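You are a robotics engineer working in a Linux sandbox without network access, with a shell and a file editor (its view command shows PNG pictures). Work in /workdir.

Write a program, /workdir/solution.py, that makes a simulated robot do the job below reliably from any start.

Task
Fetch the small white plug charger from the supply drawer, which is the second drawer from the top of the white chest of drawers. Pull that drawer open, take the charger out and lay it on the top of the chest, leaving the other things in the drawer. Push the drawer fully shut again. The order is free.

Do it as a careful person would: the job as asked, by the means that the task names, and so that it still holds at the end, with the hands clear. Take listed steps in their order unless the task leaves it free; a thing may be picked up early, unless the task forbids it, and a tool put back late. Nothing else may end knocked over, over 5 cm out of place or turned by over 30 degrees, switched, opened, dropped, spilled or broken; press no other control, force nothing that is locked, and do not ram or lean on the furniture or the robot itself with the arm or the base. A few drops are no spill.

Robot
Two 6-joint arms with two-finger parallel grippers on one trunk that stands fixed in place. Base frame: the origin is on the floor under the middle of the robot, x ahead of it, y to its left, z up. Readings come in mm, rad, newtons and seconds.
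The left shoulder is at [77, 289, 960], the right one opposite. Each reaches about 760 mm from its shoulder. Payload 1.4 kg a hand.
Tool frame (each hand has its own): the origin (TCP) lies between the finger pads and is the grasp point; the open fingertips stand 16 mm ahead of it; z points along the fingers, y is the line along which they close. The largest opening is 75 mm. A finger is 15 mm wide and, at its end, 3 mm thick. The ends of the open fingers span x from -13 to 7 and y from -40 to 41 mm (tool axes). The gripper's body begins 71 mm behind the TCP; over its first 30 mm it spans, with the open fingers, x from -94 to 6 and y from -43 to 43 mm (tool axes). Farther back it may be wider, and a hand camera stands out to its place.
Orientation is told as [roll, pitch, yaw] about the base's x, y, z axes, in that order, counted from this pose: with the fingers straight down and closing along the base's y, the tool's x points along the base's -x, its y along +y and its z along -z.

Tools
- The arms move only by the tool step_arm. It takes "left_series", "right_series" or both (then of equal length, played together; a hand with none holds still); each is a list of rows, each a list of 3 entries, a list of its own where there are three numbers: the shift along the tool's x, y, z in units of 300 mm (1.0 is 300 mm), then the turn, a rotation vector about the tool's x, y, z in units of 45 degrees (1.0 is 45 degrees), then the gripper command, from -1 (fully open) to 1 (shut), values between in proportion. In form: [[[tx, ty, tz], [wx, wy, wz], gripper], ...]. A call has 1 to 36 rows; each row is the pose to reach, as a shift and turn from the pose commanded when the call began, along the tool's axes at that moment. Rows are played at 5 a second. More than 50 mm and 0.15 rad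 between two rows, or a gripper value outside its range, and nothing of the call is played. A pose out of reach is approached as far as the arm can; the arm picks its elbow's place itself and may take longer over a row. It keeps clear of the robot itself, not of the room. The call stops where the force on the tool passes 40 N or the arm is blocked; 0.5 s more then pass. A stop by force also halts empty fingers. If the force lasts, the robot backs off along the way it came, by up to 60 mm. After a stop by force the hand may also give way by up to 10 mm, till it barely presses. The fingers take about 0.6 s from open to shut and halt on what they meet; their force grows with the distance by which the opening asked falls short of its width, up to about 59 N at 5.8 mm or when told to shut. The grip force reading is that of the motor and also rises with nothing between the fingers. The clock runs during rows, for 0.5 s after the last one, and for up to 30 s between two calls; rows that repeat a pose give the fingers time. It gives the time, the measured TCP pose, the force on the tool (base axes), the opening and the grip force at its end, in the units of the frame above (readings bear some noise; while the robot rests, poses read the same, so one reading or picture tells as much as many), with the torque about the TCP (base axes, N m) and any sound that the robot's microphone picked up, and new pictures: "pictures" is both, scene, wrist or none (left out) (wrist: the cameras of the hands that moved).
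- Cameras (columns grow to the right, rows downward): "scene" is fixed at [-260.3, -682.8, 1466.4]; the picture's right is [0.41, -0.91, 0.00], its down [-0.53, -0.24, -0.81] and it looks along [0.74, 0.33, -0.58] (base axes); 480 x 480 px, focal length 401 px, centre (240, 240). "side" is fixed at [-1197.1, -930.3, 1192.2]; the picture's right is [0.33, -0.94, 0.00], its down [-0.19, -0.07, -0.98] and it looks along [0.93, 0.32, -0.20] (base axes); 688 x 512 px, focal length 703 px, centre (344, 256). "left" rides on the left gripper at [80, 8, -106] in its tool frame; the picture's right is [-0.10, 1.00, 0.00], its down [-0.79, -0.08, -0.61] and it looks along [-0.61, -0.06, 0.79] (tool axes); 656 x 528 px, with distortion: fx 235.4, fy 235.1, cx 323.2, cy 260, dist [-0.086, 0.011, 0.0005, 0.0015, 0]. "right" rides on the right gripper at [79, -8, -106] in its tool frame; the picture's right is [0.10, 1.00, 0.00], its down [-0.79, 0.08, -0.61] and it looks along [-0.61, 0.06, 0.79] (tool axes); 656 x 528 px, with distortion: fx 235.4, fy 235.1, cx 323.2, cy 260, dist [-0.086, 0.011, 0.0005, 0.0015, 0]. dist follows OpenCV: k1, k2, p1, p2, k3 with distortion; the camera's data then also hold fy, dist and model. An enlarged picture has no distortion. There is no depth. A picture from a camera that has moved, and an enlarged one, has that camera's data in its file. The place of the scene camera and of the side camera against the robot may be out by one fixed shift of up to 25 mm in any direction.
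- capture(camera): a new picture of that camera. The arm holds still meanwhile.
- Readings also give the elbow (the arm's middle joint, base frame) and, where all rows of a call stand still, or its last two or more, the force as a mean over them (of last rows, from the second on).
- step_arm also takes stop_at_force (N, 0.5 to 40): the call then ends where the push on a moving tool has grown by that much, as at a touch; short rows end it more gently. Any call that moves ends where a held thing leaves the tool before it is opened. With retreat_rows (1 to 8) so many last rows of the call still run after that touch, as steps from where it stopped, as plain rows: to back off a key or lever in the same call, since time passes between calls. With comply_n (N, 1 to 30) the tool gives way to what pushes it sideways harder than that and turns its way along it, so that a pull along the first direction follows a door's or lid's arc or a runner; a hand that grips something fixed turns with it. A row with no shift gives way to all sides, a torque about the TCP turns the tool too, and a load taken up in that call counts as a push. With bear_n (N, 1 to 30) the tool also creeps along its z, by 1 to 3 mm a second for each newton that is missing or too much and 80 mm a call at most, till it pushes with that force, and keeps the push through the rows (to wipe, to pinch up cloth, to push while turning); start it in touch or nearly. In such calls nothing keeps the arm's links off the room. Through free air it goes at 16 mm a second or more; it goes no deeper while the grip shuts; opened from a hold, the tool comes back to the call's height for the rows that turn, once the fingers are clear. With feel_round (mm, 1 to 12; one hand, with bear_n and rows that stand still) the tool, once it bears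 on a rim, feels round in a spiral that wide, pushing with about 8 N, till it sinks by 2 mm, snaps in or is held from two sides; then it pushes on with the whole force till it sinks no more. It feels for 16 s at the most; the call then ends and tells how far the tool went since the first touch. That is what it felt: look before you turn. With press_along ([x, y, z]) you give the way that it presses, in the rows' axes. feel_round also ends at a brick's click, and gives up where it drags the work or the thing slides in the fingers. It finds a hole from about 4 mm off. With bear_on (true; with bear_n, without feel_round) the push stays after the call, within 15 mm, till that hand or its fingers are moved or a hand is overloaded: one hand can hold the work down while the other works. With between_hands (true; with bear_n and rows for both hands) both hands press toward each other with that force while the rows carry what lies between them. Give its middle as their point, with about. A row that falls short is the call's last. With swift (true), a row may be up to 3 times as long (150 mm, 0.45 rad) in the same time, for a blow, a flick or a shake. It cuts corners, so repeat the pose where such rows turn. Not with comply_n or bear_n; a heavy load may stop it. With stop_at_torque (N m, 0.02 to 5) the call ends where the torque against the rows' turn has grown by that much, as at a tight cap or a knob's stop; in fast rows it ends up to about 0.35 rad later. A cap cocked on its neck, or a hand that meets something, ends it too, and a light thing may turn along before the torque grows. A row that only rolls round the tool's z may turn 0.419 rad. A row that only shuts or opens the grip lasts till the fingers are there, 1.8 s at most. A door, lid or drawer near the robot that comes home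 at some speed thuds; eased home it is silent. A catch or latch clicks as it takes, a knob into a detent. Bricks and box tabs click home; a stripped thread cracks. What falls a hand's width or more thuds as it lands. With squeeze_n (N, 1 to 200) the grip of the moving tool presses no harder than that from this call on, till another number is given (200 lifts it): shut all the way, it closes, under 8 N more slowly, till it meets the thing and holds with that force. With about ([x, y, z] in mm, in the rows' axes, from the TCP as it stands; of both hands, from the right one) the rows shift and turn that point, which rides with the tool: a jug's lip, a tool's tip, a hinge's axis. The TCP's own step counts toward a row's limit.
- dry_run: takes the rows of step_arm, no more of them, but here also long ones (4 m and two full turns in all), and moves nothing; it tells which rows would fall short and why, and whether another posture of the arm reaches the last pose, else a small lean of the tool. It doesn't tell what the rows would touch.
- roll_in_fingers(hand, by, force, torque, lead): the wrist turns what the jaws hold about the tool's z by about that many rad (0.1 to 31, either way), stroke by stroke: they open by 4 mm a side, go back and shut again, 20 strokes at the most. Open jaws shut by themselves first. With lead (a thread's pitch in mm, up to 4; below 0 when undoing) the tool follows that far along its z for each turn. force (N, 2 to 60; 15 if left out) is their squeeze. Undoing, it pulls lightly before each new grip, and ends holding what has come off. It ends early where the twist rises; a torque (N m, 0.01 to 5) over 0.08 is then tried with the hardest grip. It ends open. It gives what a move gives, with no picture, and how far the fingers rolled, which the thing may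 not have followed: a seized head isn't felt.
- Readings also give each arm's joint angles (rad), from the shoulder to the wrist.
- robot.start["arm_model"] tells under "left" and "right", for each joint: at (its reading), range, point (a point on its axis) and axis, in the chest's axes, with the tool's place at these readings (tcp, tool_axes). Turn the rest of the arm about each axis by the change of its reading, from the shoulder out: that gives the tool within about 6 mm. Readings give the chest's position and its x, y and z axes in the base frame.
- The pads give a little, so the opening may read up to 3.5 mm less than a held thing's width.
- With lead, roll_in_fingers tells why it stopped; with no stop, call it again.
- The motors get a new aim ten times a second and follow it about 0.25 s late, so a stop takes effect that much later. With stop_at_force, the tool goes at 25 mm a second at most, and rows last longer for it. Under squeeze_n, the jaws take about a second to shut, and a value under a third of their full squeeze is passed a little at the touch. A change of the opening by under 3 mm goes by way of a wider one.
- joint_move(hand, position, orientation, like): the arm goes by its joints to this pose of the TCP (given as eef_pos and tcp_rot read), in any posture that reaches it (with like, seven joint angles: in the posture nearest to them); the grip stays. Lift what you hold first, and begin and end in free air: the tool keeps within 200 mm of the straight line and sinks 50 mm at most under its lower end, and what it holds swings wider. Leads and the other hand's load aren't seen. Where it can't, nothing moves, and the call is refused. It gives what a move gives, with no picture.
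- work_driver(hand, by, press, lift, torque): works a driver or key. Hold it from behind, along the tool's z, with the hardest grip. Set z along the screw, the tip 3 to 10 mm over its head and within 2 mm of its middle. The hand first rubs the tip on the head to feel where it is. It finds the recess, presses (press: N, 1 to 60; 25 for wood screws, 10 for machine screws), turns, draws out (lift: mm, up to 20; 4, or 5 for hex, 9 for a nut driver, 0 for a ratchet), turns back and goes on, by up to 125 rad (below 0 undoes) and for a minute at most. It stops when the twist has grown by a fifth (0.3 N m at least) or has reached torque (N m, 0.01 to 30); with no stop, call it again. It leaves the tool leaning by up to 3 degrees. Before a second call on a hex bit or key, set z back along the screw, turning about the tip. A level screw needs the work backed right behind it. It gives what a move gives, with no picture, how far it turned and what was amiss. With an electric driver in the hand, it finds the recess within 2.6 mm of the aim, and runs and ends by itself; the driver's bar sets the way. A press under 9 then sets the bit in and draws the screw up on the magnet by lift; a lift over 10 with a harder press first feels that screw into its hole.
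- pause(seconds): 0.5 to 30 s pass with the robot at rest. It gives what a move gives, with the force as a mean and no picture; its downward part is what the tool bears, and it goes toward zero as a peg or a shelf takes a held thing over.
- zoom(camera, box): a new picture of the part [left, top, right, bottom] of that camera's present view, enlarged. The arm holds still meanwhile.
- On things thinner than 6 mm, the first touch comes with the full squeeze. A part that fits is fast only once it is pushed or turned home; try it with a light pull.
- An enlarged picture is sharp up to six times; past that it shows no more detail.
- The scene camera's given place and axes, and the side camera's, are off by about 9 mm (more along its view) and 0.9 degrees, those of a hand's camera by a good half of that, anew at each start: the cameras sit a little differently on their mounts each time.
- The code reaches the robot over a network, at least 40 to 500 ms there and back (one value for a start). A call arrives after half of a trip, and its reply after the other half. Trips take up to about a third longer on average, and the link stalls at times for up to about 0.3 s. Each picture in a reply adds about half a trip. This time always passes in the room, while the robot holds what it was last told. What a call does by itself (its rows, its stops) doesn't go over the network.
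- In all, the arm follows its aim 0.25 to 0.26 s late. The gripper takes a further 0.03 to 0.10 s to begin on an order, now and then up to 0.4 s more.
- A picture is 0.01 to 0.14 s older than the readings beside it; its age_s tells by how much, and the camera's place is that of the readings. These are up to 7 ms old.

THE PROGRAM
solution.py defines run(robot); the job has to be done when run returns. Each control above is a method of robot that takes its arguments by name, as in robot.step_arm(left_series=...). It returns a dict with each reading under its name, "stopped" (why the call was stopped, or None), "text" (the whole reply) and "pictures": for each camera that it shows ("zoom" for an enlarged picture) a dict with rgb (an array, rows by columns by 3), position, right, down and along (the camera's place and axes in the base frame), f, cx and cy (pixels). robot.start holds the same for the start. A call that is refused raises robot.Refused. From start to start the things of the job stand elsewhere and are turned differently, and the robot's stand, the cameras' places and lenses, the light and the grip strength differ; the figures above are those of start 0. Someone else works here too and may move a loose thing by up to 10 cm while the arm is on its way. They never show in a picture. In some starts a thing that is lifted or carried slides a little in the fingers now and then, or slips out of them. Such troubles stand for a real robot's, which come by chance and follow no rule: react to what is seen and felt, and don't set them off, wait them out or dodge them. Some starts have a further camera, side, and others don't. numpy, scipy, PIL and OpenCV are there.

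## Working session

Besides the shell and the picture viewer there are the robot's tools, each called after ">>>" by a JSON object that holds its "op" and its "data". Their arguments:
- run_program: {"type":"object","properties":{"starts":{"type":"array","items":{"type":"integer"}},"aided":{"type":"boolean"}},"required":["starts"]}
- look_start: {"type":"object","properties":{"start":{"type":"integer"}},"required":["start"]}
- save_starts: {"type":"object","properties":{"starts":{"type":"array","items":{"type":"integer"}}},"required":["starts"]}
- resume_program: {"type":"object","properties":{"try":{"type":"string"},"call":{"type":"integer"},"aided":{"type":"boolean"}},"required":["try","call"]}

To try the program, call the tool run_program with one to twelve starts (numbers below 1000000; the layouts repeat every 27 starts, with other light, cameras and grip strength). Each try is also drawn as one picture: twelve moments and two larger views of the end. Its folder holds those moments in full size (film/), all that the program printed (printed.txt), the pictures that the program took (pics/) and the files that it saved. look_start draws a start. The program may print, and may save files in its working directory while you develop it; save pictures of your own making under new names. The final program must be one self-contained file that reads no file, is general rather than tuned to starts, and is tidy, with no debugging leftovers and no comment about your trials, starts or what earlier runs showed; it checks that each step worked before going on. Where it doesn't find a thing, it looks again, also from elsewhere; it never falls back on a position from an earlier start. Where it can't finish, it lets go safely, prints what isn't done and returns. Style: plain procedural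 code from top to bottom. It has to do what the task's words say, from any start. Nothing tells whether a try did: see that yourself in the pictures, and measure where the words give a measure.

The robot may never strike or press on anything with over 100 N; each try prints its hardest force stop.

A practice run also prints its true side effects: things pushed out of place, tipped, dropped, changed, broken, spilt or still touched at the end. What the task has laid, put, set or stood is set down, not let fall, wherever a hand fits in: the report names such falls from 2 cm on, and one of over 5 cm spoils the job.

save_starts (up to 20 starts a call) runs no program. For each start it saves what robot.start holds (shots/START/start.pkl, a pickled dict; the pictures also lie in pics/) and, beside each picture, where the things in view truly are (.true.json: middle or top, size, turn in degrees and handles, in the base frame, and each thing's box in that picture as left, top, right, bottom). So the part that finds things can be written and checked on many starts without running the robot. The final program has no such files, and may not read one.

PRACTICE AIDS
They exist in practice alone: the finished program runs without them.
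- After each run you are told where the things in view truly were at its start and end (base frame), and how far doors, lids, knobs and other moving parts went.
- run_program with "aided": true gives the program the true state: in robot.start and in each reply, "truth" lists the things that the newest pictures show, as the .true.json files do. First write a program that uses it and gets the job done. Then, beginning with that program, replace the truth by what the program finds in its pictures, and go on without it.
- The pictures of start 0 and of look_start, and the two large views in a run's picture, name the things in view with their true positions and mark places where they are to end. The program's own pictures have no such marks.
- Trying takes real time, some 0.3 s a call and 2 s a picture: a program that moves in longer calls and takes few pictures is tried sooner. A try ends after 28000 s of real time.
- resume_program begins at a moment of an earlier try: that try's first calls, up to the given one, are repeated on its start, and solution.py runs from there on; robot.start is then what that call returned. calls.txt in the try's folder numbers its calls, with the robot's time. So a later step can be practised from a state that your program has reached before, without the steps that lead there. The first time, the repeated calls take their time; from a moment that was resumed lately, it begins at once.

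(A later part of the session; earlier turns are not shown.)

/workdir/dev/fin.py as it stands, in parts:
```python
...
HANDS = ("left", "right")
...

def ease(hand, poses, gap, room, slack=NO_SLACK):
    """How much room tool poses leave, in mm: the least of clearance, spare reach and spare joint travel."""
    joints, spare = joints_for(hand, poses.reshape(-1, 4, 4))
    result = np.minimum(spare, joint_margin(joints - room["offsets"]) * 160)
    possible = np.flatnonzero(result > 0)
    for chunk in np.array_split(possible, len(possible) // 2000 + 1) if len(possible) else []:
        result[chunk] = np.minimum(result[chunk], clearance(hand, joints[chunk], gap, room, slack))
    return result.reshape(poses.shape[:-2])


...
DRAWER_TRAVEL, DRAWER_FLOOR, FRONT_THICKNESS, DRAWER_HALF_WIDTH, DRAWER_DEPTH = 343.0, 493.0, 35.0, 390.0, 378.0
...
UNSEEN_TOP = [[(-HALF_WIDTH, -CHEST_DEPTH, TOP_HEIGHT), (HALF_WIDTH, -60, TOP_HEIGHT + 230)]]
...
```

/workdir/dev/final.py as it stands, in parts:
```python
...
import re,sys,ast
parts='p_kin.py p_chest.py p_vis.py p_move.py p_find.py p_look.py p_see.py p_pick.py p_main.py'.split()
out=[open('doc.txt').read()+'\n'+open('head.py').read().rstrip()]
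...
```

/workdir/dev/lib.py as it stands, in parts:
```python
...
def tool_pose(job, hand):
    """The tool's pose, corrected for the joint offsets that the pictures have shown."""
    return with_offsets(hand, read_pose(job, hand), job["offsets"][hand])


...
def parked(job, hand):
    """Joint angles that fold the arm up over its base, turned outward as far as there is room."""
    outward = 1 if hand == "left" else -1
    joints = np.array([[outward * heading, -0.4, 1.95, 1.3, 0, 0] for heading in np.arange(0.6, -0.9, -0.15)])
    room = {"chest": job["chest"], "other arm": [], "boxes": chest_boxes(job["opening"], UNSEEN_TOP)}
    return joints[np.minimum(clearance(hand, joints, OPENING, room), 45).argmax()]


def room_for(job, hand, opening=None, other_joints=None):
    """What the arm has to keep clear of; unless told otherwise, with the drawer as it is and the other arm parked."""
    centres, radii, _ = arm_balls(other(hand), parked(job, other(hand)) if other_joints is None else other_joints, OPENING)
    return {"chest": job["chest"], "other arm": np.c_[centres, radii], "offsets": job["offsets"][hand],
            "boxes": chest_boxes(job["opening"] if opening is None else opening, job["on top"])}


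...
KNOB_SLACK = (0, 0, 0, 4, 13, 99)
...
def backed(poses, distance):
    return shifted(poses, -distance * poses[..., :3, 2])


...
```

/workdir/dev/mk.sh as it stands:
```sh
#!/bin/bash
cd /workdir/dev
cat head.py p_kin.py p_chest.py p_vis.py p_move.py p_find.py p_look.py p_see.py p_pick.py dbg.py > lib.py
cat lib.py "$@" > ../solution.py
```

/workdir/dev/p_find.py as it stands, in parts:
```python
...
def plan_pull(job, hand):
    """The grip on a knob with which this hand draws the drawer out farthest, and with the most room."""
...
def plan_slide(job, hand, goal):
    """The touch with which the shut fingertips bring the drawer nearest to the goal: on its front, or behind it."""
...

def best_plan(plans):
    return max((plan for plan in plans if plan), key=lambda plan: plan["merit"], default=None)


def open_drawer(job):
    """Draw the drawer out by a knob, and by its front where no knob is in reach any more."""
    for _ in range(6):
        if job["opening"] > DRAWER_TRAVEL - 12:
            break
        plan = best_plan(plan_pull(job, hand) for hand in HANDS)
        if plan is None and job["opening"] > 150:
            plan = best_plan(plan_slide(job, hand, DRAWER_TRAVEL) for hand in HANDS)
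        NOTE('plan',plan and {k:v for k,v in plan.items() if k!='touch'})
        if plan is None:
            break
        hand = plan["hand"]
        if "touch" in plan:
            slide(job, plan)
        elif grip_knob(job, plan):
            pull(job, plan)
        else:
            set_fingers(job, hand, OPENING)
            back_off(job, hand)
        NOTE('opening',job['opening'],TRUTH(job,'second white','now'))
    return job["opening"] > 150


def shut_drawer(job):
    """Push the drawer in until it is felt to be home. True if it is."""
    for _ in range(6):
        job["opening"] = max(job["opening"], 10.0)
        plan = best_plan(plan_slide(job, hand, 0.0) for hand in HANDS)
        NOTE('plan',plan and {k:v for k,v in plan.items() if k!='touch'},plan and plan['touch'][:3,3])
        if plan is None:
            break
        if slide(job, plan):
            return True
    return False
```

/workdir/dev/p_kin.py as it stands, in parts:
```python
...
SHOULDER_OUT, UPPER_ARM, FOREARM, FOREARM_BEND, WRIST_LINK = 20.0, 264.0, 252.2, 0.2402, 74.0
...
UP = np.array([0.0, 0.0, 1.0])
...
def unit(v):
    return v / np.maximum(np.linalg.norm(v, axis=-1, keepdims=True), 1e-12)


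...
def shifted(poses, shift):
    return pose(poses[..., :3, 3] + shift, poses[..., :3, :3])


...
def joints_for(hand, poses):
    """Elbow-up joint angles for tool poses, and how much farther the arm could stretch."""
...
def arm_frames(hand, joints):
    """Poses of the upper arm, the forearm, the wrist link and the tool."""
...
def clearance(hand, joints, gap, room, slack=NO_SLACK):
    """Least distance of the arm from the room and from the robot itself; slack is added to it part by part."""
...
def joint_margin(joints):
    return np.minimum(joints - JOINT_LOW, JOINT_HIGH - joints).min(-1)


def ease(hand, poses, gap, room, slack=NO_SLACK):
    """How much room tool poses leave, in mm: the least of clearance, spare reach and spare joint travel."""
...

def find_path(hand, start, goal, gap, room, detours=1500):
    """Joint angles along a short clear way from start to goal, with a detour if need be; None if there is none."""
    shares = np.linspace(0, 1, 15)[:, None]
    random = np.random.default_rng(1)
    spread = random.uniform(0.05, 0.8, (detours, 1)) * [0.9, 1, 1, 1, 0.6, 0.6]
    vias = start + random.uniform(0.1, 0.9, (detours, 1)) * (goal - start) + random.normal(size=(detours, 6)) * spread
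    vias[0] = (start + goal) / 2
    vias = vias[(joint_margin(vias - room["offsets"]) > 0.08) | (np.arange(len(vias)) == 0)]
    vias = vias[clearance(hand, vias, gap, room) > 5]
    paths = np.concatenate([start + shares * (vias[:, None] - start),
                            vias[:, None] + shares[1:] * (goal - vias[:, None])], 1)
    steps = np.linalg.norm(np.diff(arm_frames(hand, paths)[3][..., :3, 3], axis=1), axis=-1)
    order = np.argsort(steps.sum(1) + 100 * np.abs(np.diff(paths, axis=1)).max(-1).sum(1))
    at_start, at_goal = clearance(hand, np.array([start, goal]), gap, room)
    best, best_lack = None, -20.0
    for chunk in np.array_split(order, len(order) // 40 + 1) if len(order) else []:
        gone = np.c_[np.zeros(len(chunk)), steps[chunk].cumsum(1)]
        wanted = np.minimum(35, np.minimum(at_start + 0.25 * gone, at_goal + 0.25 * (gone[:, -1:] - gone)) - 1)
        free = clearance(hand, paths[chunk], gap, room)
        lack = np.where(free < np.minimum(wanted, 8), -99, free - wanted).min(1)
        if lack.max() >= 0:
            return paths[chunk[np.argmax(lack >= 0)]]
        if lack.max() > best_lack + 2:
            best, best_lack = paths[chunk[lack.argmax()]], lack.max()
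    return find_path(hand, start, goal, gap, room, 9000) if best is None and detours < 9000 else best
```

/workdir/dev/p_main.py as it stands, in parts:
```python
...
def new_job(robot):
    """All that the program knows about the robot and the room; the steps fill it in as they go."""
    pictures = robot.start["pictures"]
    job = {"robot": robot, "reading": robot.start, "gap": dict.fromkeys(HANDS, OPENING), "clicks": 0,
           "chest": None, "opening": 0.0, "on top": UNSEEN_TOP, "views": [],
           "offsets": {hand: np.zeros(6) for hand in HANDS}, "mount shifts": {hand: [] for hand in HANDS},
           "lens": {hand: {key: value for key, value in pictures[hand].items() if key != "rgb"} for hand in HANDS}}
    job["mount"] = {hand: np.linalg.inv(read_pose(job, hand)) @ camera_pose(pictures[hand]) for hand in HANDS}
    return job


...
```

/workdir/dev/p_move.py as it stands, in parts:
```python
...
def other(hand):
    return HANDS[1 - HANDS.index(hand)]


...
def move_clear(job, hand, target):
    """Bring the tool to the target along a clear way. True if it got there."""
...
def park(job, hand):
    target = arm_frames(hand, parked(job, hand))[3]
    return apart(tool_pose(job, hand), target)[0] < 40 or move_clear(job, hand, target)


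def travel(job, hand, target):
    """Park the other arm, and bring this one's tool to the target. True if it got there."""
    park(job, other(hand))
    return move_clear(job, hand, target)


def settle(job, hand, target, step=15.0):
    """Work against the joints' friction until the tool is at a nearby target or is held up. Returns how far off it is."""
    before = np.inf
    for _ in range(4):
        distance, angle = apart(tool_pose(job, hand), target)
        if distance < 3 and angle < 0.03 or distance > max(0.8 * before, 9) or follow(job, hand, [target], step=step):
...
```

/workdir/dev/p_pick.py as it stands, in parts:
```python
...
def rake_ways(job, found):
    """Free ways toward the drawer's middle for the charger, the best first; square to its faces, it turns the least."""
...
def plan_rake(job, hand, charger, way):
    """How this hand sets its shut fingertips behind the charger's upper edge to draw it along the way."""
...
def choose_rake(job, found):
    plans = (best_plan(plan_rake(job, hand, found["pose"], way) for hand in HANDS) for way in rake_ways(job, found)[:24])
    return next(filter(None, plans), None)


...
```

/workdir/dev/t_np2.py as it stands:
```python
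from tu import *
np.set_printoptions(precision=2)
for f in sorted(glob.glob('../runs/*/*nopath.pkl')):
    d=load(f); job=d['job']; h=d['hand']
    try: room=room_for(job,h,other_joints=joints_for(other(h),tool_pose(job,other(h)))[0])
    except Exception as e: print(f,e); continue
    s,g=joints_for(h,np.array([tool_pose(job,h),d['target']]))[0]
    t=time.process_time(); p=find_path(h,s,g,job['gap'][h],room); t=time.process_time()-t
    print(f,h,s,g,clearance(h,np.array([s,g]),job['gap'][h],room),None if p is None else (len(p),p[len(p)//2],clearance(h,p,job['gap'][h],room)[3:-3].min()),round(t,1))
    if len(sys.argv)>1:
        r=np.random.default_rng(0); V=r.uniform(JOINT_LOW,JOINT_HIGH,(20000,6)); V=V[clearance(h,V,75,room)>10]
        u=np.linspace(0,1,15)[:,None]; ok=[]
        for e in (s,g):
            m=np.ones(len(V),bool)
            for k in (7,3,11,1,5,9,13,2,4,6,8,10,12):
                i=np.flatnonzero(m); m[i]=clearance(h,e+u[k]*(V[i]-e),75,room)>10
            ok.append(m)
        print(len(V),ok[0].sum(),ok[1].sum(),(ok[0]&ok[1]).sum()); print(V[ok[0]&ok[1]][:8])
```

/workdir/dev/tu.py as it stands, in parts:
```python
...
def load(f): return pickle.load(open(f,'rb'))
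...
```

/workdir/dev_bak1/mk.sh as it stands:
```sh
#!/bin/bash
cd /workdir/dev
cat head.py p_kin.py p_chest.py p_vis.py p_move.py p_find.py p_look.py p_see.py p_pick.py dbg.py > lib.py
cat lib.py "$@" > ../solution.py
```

```bash
cd /workdir/dev; python3 - <<'E'
s=open('p_kin.py').read()
old=s[s.index('def find_path'):]
new='''def wrist_out(joints):
    """How far the wrist is ahead of the arm's upright axis; near that axis the arm could swing round."""
    shoulder, elbow, pitch = np.moveaxis(np.cumsum(joints[..., 1:4], -1), -1, 0)
    return SHOULDER_OUT + UPPER_ARM * np.sin(shoulder) + FOREARM * np.sin(elbow - FOREARM_BEND) + WRIST_LINK * np.sin(pitch)


def find_path(hand, start, goal, gap, room, detours=1500):
    """Joint angles along a short clear way from start to goal, with a detour if need be; None if there is none."""
    shares = np.linspace(0, 1, 15)[:, None]
    random = np.random.default_rng(1)
    spread = random.uniform(0.05, 0.8, (detours, 1)) * [0.9, 1, 1, 1, 0.6, 0.6]
    vias = start + random.uniform(0.1, 0.9, (detours, 1)) * (goal - start) + random.normal(size=(detours, 6)) * spread
    vias[0] = (start + goal) / 2
    vias = vias[(joint_margin(vias - room["offsets"]) > 0.08) | (np.arange(len(vias)) == 0)]
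    vias = vias[clearance(hand, vias, gap, room) > 5]
    paths = np.concatenate([start + shares * (vias[:, None] - start),
                            vias[:, None] + shares[1:] * (goal - vias[:, None])], 1)
    paths = paths[wrist_out(paths).min(1) > min(120, wrist_out(start) - 5, wrist_out(goal) - 5)]
    steps = np.linalg.norm(np.diff(arm_frames(hand, paths)[3][..., :3, 3], axis=1), axis=-1)
    lengths = steps.sum(1) + 100 * np.abs(np.diff(paths, axis=1)).max(-1).sum(1)
    at_start, at_goal = clearance(hand, np.array([start, goal]), gap, room)
    best, best_cost = None, np.inf
    for chunk in np.array_split(np.argsort(lengths), len(paths) // 40 + 1) if len(paths) else []:
        if lengths[chunk[0]] > best_cost:
            break
        gone = np.c_[np.zeros(len(chunk)), steps[chunk].cumsum(1)]
        wanted = np.minimum(35, np.minimum(at_start + 0.25 * gone, at_goal + 0.25 * (gone[:, -1:] - gone)) - 1)
        free = clearance(hand, paths[chunk], gap, room)
        lack = np.maximum(wanted - free, 0).max(1)
        costs = np.where((free >= np.minimum(wanted, 8)).all(1) & (lack < 20), lengths[chunk] + 40 * lack, np.inf)
        if costs.min() < best_cost:
            best, best_cost = paths[chunk[costs.argmin()]], costs.min()
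    return find_path(hand, start, goal, gap, room, 9000) if best is None and detours < 9000 else best
'''
s=s.replace(old,new)
open('p_kin.py','w').write(s)
E
./mk.sh p_main.py; cat > t_np3.py <<'E'
from tu import *
np.set_printoptions(precision=2)
# the way to the parking pose from every saved working pose
from multiprocessing import Pool
def one(f):
    d=load(f); job=d['job']; h=d['hand']; P=tool_pose(job,h)
    if 'pulled' in f:
        now=P; ways = unit(np.array([[x, y, z] for x in (-0.5, 0, 0.5) for y in (0.3, 0.6, 1) for z in (0, 0.5, 1)]) * 1.0)
        moves = ways[:, None] @ job["chest"][:3, :3].T * 60 * np.array([0.5, 1.0])[:, None]
        room = ease(h, shifted(now, moves), 75, room_for(job, h), KNOB_SLACK).min(1)
        P=shifted(now,0.7*moves[(np.minimum(room, 20) + 8 * ways[:, 1] - 12 * np.abs(ways[:, 0])).argmax(),1])
    else: P=shifted(backed(P,60),10*UP)
    room=room_for(job,h); s=joints_for(h,P)[0]; g=parked(job,h)
    t=time.process_time(); p=find_path(h,s,g,75,room); t=time.process_time()-t
    if p is None: return f[8:],h,'NONE',s,clearance(h,s,75,room)
    T=arm_frames(h,p)[3][:,:3,3]; c=clearance(h,p,75,room)
    return f[8:],h,np.linalg.norm(np.diff(T,axis=0),axis=1).sum()/np.linalg.norm(T[0]-T[-1]),T[:,2].max(),c[0],c[3:].min(),wrist_out(p).min(),t
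if __name__=='__main__':
    fs=sorted(sum([glob.glob(f'../runs/01[6-9]*/*{k}.pkl') for k in ('pulled','gripped','down')],[]))
    R=Pool(2).map(one,fs); print(len(R))
    for r in R:
        if r[2]=='NONE': print(r)
        elif r[2]>1.7 or r[5]<17 or r[7]>3 or '018_start28' in r[0]: print(r[0],r[1],np.array(r[2:]))
E
python3 t_np3.py; python3 t_np2.py | head -1
```

```text
80
016_start11/11_pulled.pkl left [   1.08 1025.43   19.74   14.76  182.13    2.52]
016_start12/18_gripped.pkl right [   1.64 1102.94   46.28   14.59  182.13    2.16]
016_start12/19_down.pkl right [   1.27 1025.43    2.53   14.59  182.13    1.64]
016_start14/11_pulled.pkl left [   1.19 1025.43   33.15   15.87  155.39    9.8 ]
016_start14/28_gripped.pkl right [   1.47 1025.43   41.5    15.19  182.13    2.18]
016_start14/30_down.pkl right [   1.94 1027.21   25.85   16.21  182.13    2.11]
016_start15/11_pulled.pkl right [   1.43 1025.43    5.58   26.22  182.13    3.01]
016_start15/14_pulled.pkl left [   1.19 1025.43   37.86   16.81  182.13   10.6 ]
017_start17/14_pulled.pkl left [   1.11 1025.43   31.19   16.6   177.39    2.53]
017_start19/11_pulled.pkl left [   1.07 1025.43   17.69   11.73  182.13    2.56]
017_start19/30_gripped.pkl right [   1.72 1125.68   37.45   29.07  182.13    2.14]
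('017_start20/20_pulled.pkl', 'left', 'NONE', array([ 0.04,  1.68,  2.35, -1.4 ,  0.81,  0.45]), np.float64(32.91527403110999))
('017_start23/11_pulled.pkl', 'left', 'NONE', array([ 0.08,  1.67,  2.32, -1.27,  0.94,  0.42]), np.float64(23.28685893019446))
017_start25/19_down.pkl right [   1.86 1032.19   -0.57   17.23  182.13    1.66]
017_start26/25_down.pkl right [   1.75 1026.45   20.01   19.31  182.13    2.1 ]
018_start27/19_down.pkl right [   1.84 1033.95    3.35   18.    182.13    1.68]
018_start28/11_pulled.pkl right [   1.63 1156.4    -7.34   40.28  123.78    2.6 ]
018_start28/15_pulled.pkl left [   1.18 1025.43   29.94   16.5   182.13    1.9 ]
018_start34/18_gripped.pkl right [   1.57 1097.04   64.5    15.    150.41    1.69]
018_start34/19_down.pkl right [   1.27 1025.43    2.45   15.    182.13    1.65]
018_start35/14_pulled.pkl right [   1.21 1025.43   -1.72   13.13  182.13    2.51]
018_start40/11_pulled.pkl right [   1.35 1025.43   13.24   18.24  182.13    3.11]
../runs/016_start14/12_nopath.pkl left [ 0.28  1.66  2.36 -1.05  0.96  0.71] [ 0.6  -0.4   1.95  1.3  -0.   -0.  ] [28.23 42.21] (29, array([-0.28,  0.11,  2.2 ,  0.81,  0.17,  0.3 ]), np.float64(16.83586857763995)) 1.3Exception ignored on flushing sys.stdout:
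BrokenPipeError: [Errno 32] Broken pipe
```

```bash
cd /workdir/dev; python3 - <<'E'
s=open('p_kin.py').read()
old=s[s.index('def find_path'):]
new='''def straight_ways(hand, a, b, ends, gap, room):
    """Ways straight through the joints' space from each a to each b, and their costs: their length, raised for a
    lack of room. Near the ends of the whole path, less room is asked for."""
    joints = a[..., None, :] + np.linspace(0, 1, 15)[:, None] * (b - a)[..., None, :]
    places, end_places = (arm_frames(hand, q)[3][..., :3, 3] for q in (joints, ends))
    from_ends = np.linalg.norm(places[..., None, :] - end_places, axis=-1)
    wanted = np.minimum((clearance(hand, ends, gap, room) + 0.25 * from_ends).min(-1), 35) - 1
    free = clearance(hand, joints, gap, room)
    lack = np.maximum(wanted - free, 0).max(-1)
    length = np.linalg.norm(np.diff(places, axis=-2), axis=-1).sum(-1) + 100 * np.abs(b - a).max(-1)
    usable = (free >= np.minimum(wanted, 8)) & (wrist_out(joints) > min(120, wrist_out(ends).min() - 5))
    return joints, np.where(usable.all(-1) & (lack < 20), length + 40 * lack, np.inf), lack


def find_path(hand, start, goal, gap, room):
    """Joint angles along a short clear way from start to goal, with detours if need be; None if there is none."""
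    setting, random = (np.array([start, goal]), gap, room), np.random.default_rng(1)
    direct, direct_cost, lack = straight_ways(hand, start, goal, *setting)
    if lack == 0 and np.isfinite(direct_cost):
        return direct
    spread = random.uniform(0.05, 0.8, (2500, 1)) * [0.9, 1, 1, 1, 0.6, 0.6]
    vias = start + random.uniform(0, 1, (2500, 1)) * (goal - start) + random.normal(size=(2500, 6)) * spread
    vias = vias[joint_margin(vias - room["offsets"]) > 0.08]
    vias = np.vstack([start, goal, vias[clearance(hand, vias, gap, room) > 8]])
    outs, out_costs, _ = straight_ways(hand, start, vias, *setting)
    ins, in_costs, _ = straight_ways(hand, vias, goal, *setting)
    bounds = out_costs[:, None] + in_costs + 250 * cdist(vias, vias, "chebyshev")
    cheapest = np.argsort(bounds, axis=None)[:np.isfinite(bounds).sum()]
    pairs = np.r_[np.arange(len(vias)) * (len(vias) + 1), cheapest[:300], random.permutation(cheapest)[:700]]
    first, second = np.unravel_index(pairs[np.isfinite(bounds.flat[pairs])], bounds.shape)
    if not len(first):
        return None
    links, link_costs, _ = straight_ways(hand, vias[first], vias[second], *setting)
    costs = out_costs[first] + link_costs + in_costs[second]
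    k = costs.argmin()
    return np.concatenate([outs[first[k]], links[k], ins[second[k]]]) if np.isfinite(costs[k]) else None
'''
s=s.replace(old,new)
open('p_kin.py','w').write(s)
E
./mk.sh p_main.py; python3 t_np3.py; python3 t_np2.py 2>&1| head -1
```

```text
80
016_start11/11_pulled.pkl left [   1.39 1025.43   19.74   33.9   182.13   10.4 ]
016_start11/24_gripped.pkl right [   1.32 1025.43    9.52   26.67  182.13    8.72]
016_start11/25_down.pkl right [   1.26 1025.43   19.4    21.07  182.13   10.23]
016_start12/11_pulled.pkl left [   1.39 1025.43   25.87   28.31  182.13    7.94]
016_start12/18_gripped.pkl right [   1.19 1025.43   46.28   14.59  182.13    8.42]
016_start12/19_down.pkl right [   1.43 1025.43    2.53   10.25  170.3     8.59]
016_start14/11_pulled.pkl left [   1.26 1025.43   33.15   32.82  155.39    6.02]
016_start14/28_gripped.pkl right [   1.58 1025.43   41.5    16.21  156.3     8.26]
016_start14/30_down.pkl right [   1.29 1065.44   25.85   16.21  182.13    8.74]
016_start15/11_pulled.pkl right [   1.28 1025.43    5.58   15.2   153.99    8.35]
016_start15/14_pulled.pkl left [   1.16 1025.43   37.86   33.27  182.13    7.98]
016_start15/21_gripped.pkl right [   1.25 1025.43   35.54   35.16  140.9     9.35]
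016_start15/22_down.pkl right [   1.44 1025.43   22.96   35.44  182.13    9.35]
016_start16/11_pulled.pkl right [   1.17 1025.43    3.97   29.41  182.13    7.88]
016_start16/14_pulled.pkl left [   1.27 1025.43   30.52   34.58  179.68    8.75]
016_start16/21_gripped.pkl right [   1.31 1061.33   38.1    35.64  165.75    7.78]
016_start16/22_down.pkl right [   1.58 1154.75   19.8    42.21  149.78    8.99]
016_start6/11_pulled.pkl left [   1.07 1025.43   25.65   21.16  172.32    8.25]
016_start6/24_gripped.pkl right [   1.03 1025.43   39.66   34.55  182.13   15.8 ]
017_start17/14_pulled.pkl left [   1.54 1025.43   31.19   34.14  177.39    7.97]
017_start17/21_gripped.pkl right [   1.43 1025.43   38.2    20.    182.13    7.84]
017_start17/22_down.pkl right [   1.32 1076.08   -2.09    6.45  182.13    8.23]
017_start18/11_pulled.pkl left [   1.1  1025.43   31.33   28.26  169.04    8.9 ]
017_start18/24_gripped.pkl right [   1.3  1025.43   20.76   21.06  182.13    8.3 ]
017_start18/25_down.pkl right [   1.23 1025.43   31.     21.06  169.42    9.23]
017_start19/11_pulled.pkl left [   1.28 1025.43   17.69   26.32  182.13    8.37]
017_start19/30_gripped.pkl right [   1.23 1025.43   37.45   29.07  158.9     8.28]
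017_start19/31_down.pkl right [   1.29 1050.67   19.4    29.07  182.13    8.86]
017_start20/20_pulled.pkl left [   1.22 1025.43   32.92   34.1   165.18    6.09]
017_start20/33_gripped.pkl right [   1.28 1058.95   23.32   27.2   182.13    8.02]
017_start20/34_down.pkl right [   1.28 1037.75    7.53   10.85  182.13    7.51]
017_start21/11_pulled.pkl left [   1.33 1025.43   27.6    29.18  168.17    7.76]
017_start21/18_gripped.pkl right [   1.21 1045.66   58.68   21.91  167.9     8.11]
017_start21/19_down.pkl right [   1.29 1028.38   -0.21   21.91  182.13    7.86]
017_start22/14_pulled.pkl left [   1.17 1025.43   31.61   34.    178.31    7.98]
017_start22/21_gripped.pkl right [   1.36 1089.93    2.96   22.75  169.29    7.65]
017_start22/22_down.pkl right [   1.26 1047.31   15.29   22.75  182.13    8.17]
017_start23/11_pulled.pkl left [   1.15 1025.43   23.29   24.11  167.54    6.01]
017_start23/18_gripped.pkl right [   1.4  1025.43   27.42   34.4   182.13   10.54]
017_start24/11_pulled.pkl left [   1.17 1025.43   22.88   23.86  168.21    8.32]
017_start24/18_gripped.pkl right [   1.22 1063.38   17.56   21.16  163.87    7.95]
017_start24/19_down.pkl right [   1.3  1025.43   15.45   18.78  182.13    8.95]
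017_start25/11_pulled.pkl left [   1.32 1025.43   35.11   33.44  172.17    7.21]
017_start25/18_gripped.pkl right [   1.31 1025.43   34.27   17.23  182.13    8.14]
017_start25/19_down.pkl right [   1.34 1025.43   -0.57   17.23  182.13    7.08]
017_start26/11_pulled.pkl left [   1.24 1025.43   25.49   31.11  181.52    8.68]
017_start26/24_gripped.pkl right [   1.33 1094.82   26.7    19.31  162.19    8.37]
017_start26/25_down.pkl right [   1.32 1065.09   20.01   19.31  182.13    8.5 ]
018_start27/11_pulled.pkl left [   1.17 1025.43   27.42   20.96  169.25    7.52]
018_start27/18_gripped.pkl right [   1.21 1025.43   29.38   18.    174.19    7.91]
018_start27/19_down.pkl right [   1.37 1075.05    3.35   18.    182.13    6.89]
018_start28/11_pulled.pkl right [   1.13 1025.43   -7.34    9.56  182.13    7.47]
018_start28/15_pulled.pkl left [   1.37 1025.43   29.94   34.02  153.34    6.57]
018_start30/11_pulled.pkl left [   1.26 1025.43   21.97   27.54  174.32    7.51]
018_start30/18_gripped.pkl right [   1.26 1057.66   26.71   19.5   182.13    9.14]
018_start30/19_down.pkl right [   1.31 1074.03    1.82   15.13  182.13    7.22]
018_start32/11_pulled.pkl left [   1.26 1025.43   27.54   32.87  182.13    8.2 ]
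018_start32/18_gripped.pkl right [   1.3  1069.17   62.31   22.06  139.53    8.85]
018_start32/19_down.pkl right [   1.32 1025.43   14.68   20.55  182.13    8.35]
018_start33/11_pulled.pkl left [   1.12 1025.43   24.86   23.34  177.69    7.13]
018_start33/24_gripped.pkl left [   1.07 1025.43   27.16   42.21  182.13   11.52]
018_start33/25_down.pkl left [   1.08 1025.43   56.83   42.21  182.13   15.41]
018_start34/11_pulled.pkl left [   1.39 1025.43   21.39   26.48  177.6     7.71]
018_start34/18_gripped.pkl right [   1.27 1025.43   64.5    15.    164.24    8.1 ]
018_start34/19_down.pkl right [   1.27 1025.43    2.45    4.33  182.13    7.04]
018_start35/14_pulled.pkl right [   1.21 1025.43   -1.72    2.77  182.13    7.8 ]
018_start35/17_pulled.pkl left [   1.21 1025.43   24.39   26.43  182.13    8.17]
018_start35/24_gripped.pkl right [   1.23 1025.43   49.51   40.01  156.31    7.13]
018_start35/25_down.pkl right [   1.34 1073.92   15.45   32.98  182.13    8.25]
018_start37/11_pulled.pkl left [   1.13 1025.43   19.12   21.89  182.13    9.06]
018_start37/19_down.pkl right [   1.02 1025.43   19.21   29.96  182.13   15.25]
018_start38/14_pulled.pkl left [   1.19 1025.43   27.16   27.81  182.13    8.01]
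018_start38/27_gripped.pkl right [   1.29 1033.56    4.98   17.45  164.93    7.65]
018_start38/28_down.pkl right [   1.2  1057.67   14.97   22.61  182.13    8.95]
018_start40/11_pulled.pkl right [   1.29 1025.43   13.24   20.19  182.13    9.43]
018_start40/24_gripped.pkl right [   1.44 1025.43   33.14   35.79  181.1     7.76]
018_start40/25_down.pkl right [   1.04 1025.43   37.42   37.83  182.13   13.99]
../runs/016_start14/12_nopath.pkl left [ 0.28  1.66  2.36 -1.05  0.96  0.71] [ 0.6  -0.4   1.95  1.3  -0.   -0.  ] [28.23 42.21] (45, array([-0.  ,  0.57,  2.31,  0.21,  0.07,  0.36]), np.float64(27.822649458986234)) 6.2
```

```bash
cd /workdir/dev; python3 - <<'E'
s=open('p_kin.py').read()
s=s.replace('''    return joints, np.where(usable.all(-1) & (lack < 20), length + 40 * lack, np.inf), lack
''','''    return joints, np.where(usable.all(-1) & (lack < 20), length + 40 * lack, np.inf), lack
''')
old=s[s.index('def find_path'):]
new='''def detour(hand, start, goal, setting, tries):
    """The best of so many random ways by one or two points in between, and its lack of room; or None."""
    random = np.random.default_rng(tries)
    spread = random.uniform(0.05, 0.8, (tries, 1)) * [0.9, 1, 1, 1, 0.6, 0.6]
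    vias = start + random.uniform(0, 1, (tries, 1)) * (goal - start) + random.normal(size=(tries, 6)) * spread
    vias = vias[joint_margin(vias - setting[2]["offsets"]) > 0.08]
    vias = np.vstack([start, goal, vias[clearance(hand, vias, *setting[1:]) > 8]])
    outs, out_costs, out_lacks = straight_ways(hand, start, vias, *setting)
    ins, in_costs, in_lacks = straight_ways(hand, vias, goal, *setting)
    bounds = out_costs[:, None] + in_costs + 250 * cdist(vias, vias, "chebyshev")
    cheapest = np.argsort(bounds, axis=None)[:np.isfinite(bounds).sum()]
    single = np.arange(len(vias)) * (len(vias) + 1)
    pairs = np.r_[single, cheapest[:tries // 8], random.permutation(cheapest)[:tries // 4]]
    first, second = np.unravel_index(pairs[np.isfinite(bounds.flat[pairs])], bounds.shape)
    links, link_costs, link_lacks = straight_ways(hand, vias[first], vias[second], *setting)
    costs = out_costs[first] + link_costs + in_costs[second]
    if not np.isfinite(costs).any():
        return None
    k = costs.argmin()
    return (np.concatenate([outs[first[k]], links[k], ins[second[k]]]),
            max(out_lacks[first[k]], link_lacks[k], in_lacks[second[k]]))


def find_path(hand, start, goal, gap, room):
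    """Joint angles along a short clear way from start to goal, with a detour if need be; None if there is none."""
    setting = np.array([start, goal]), gap, room
    path, cost, lack = straight_ways(hand, start, goal, *setting)
    best = (path, lack) if np.isfinite(cost) else (None, np.inf)
    for tries, good_enough in ((300, 2), (2000, 10), (4000, 20)):
        if best[1] > good_enough:
            best = min(best, detour(hand, start, goal, setting, tries) or best, key=lambda way: way[1])
    return best[0]
'''
s=s.replace(old,new)
open('p_kin.py','w').write(s)
s=open('t_np3.py').read()
s=s.replace("elif r[2]>1.7 or r[5]<17 or r[7]>3 or '018_start28' in r[0]: print(r[0],r[1],np.array(r[2:]))","elif r[2]>1.7 or r[5]<15 or r[7]>8: print(r[0],r[1],np.array(r[2:]))\n    A=np.array([r[2:] for r in R if r[2]!='NONE']); print(np.percentile(A,[0,10,50,90,100],axis=0))")
s=s.replace("c[3:].min()","c[np.linalg.norm(T-T[0],axis=1)>90].min()")
open('t_np3.py','w').write(s)
E
./mk.sh p_main.py; python3 t_np3.py
```

```text
80
016_start12/18_gripped.pkl right [   1.28 1025.43   46.28   14.59  175.17    0.89]
016_start12/19_down.pkl right [   1.74 1053.51    2.53   14.59  166.45    0.95]
016_start16/21_gripped.pkl right [   1.71 1025.43   38.1    38.48  171.88    0.81]
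017_start21/19_down.pkl right [   1.75 1124.23   -0.21   21.91  182.13    0.84]
018_start27/19_down.pkl right [   1.81 1167.56    3.35   17.86  122.06    0.82]
018_start34/11_pulled.pkl left [   1.71 1025.43   21.39   32.2   177.6     0.68]
[[   1.04 1025.43   -7.34   14.59  122.06    0.  ]
 [   1.11 1025.43    2.91   17.23  162.63    0.7 ]
 [   1.24 1025.43   25.57   29.07  182.13    0.89]
 [   1.54 1118.17   38.73   41.9   182.13    5.96]
 [   1.81 1167.56   64.5    42.21  182.13    7.43]]
```

```bash
cd /workdir/dev; python3 - <<'E'
s=open('p_kin.py').read()
w=s[s.index('def wrist_out'):s.index('def straight_ways')]
s=s.replace(w,'').replace('def ease(',w+'def ease(')
s=s.replace('''    result = np.minimum(spare, joint_margin(joints - room["offsets"]) * 160)
''','''    result = np.min([spare, joint_margin(joints - room["offsets"]) * 160, wrist_out(joints) - 70], 0)
''')
open('p_kin.py','w').write(s)
s=open('p_move.py').read()
s=s.replace('''    park(job, other(hand))
    return move_clear(job, hand, target)
''','''    park(job, other(hand))
    job["got there"][hand] = move_clear(job, hand, target)
    return job["got there"][hand]


def best_plan(job, plans):
    """The plan of most merit, if possible for a hand that got to its last target; None if there is none."""
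    return max(filter(None, plans), key=lambda plan: (job["got there"][plan["hand"]], plan["merit"]), default=None)
''')
open('p_move.py','w').write(s)
s=open('p_find.py').read()
s=s.replace(s[s.index('def best_plan'):s.index('def open_drawer')],'')
s=s.replace('best_plan(plan_pull(job, hand) for hand in HANDS)','best_plan(job, [plan_pull(job, hand) for hand in HANDS])')
s=s.replace('best_plan(plan_slide(job, hand, DRAWER_TRAVEL) for hand in HANDS)','best_plan(job, [plan_slide(job, hand, DRAWER_TRAVEL) for hand in HANDS])')
s=s.replace('best_plan(plan_slide(job, hand, 0.0) for hand in HANDS)','best_plan(job, [plan_slide(job, hand, 0.0) for hand in HANDS])')
open('p_find.py','w').write(s)
s=open('p_pick.py').read()
s=s.replace('best_plan(plans)','best_plan(job, plans)')
s=s.replace('''    plans = (best_plan(plan_rake(job, hand, found["pose"], way) for hand in HANDS) for way in rake_ways(job, found)[:24])
    return next(filter(None, plans), None)
''','''    for way in rake_ways(job, found)[:24]:
        plan = best_plan(job, [plan_rake(job, hand, found["pose"], way) for hand in HANDS])
        if plan:
            return plan
    return None
''')
open('p_pick.py','w').write(s)
s=open('p_main.py').read()
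s=s.replace('''"on top": UNSEEN_TOP, "views": [],''','''"on top": UNSEEN_TOP, "views": [], "got there": dict.fromkeys(HANDS, True),''')
open('p_main.py','w').write(s)
E
grep -n "best_plan" p_*.py | grep -v "best_plan(job"; ./mk.sh p_main.py; python3 final.py fin.py; rm -f ../runs/018_start28/[2-9]?_*.pkl; df -h /workdir | tail -1
```

```text
unused [] lines 1461 long 46
/dev/vda        252G  4.1G   78G   6% /
```

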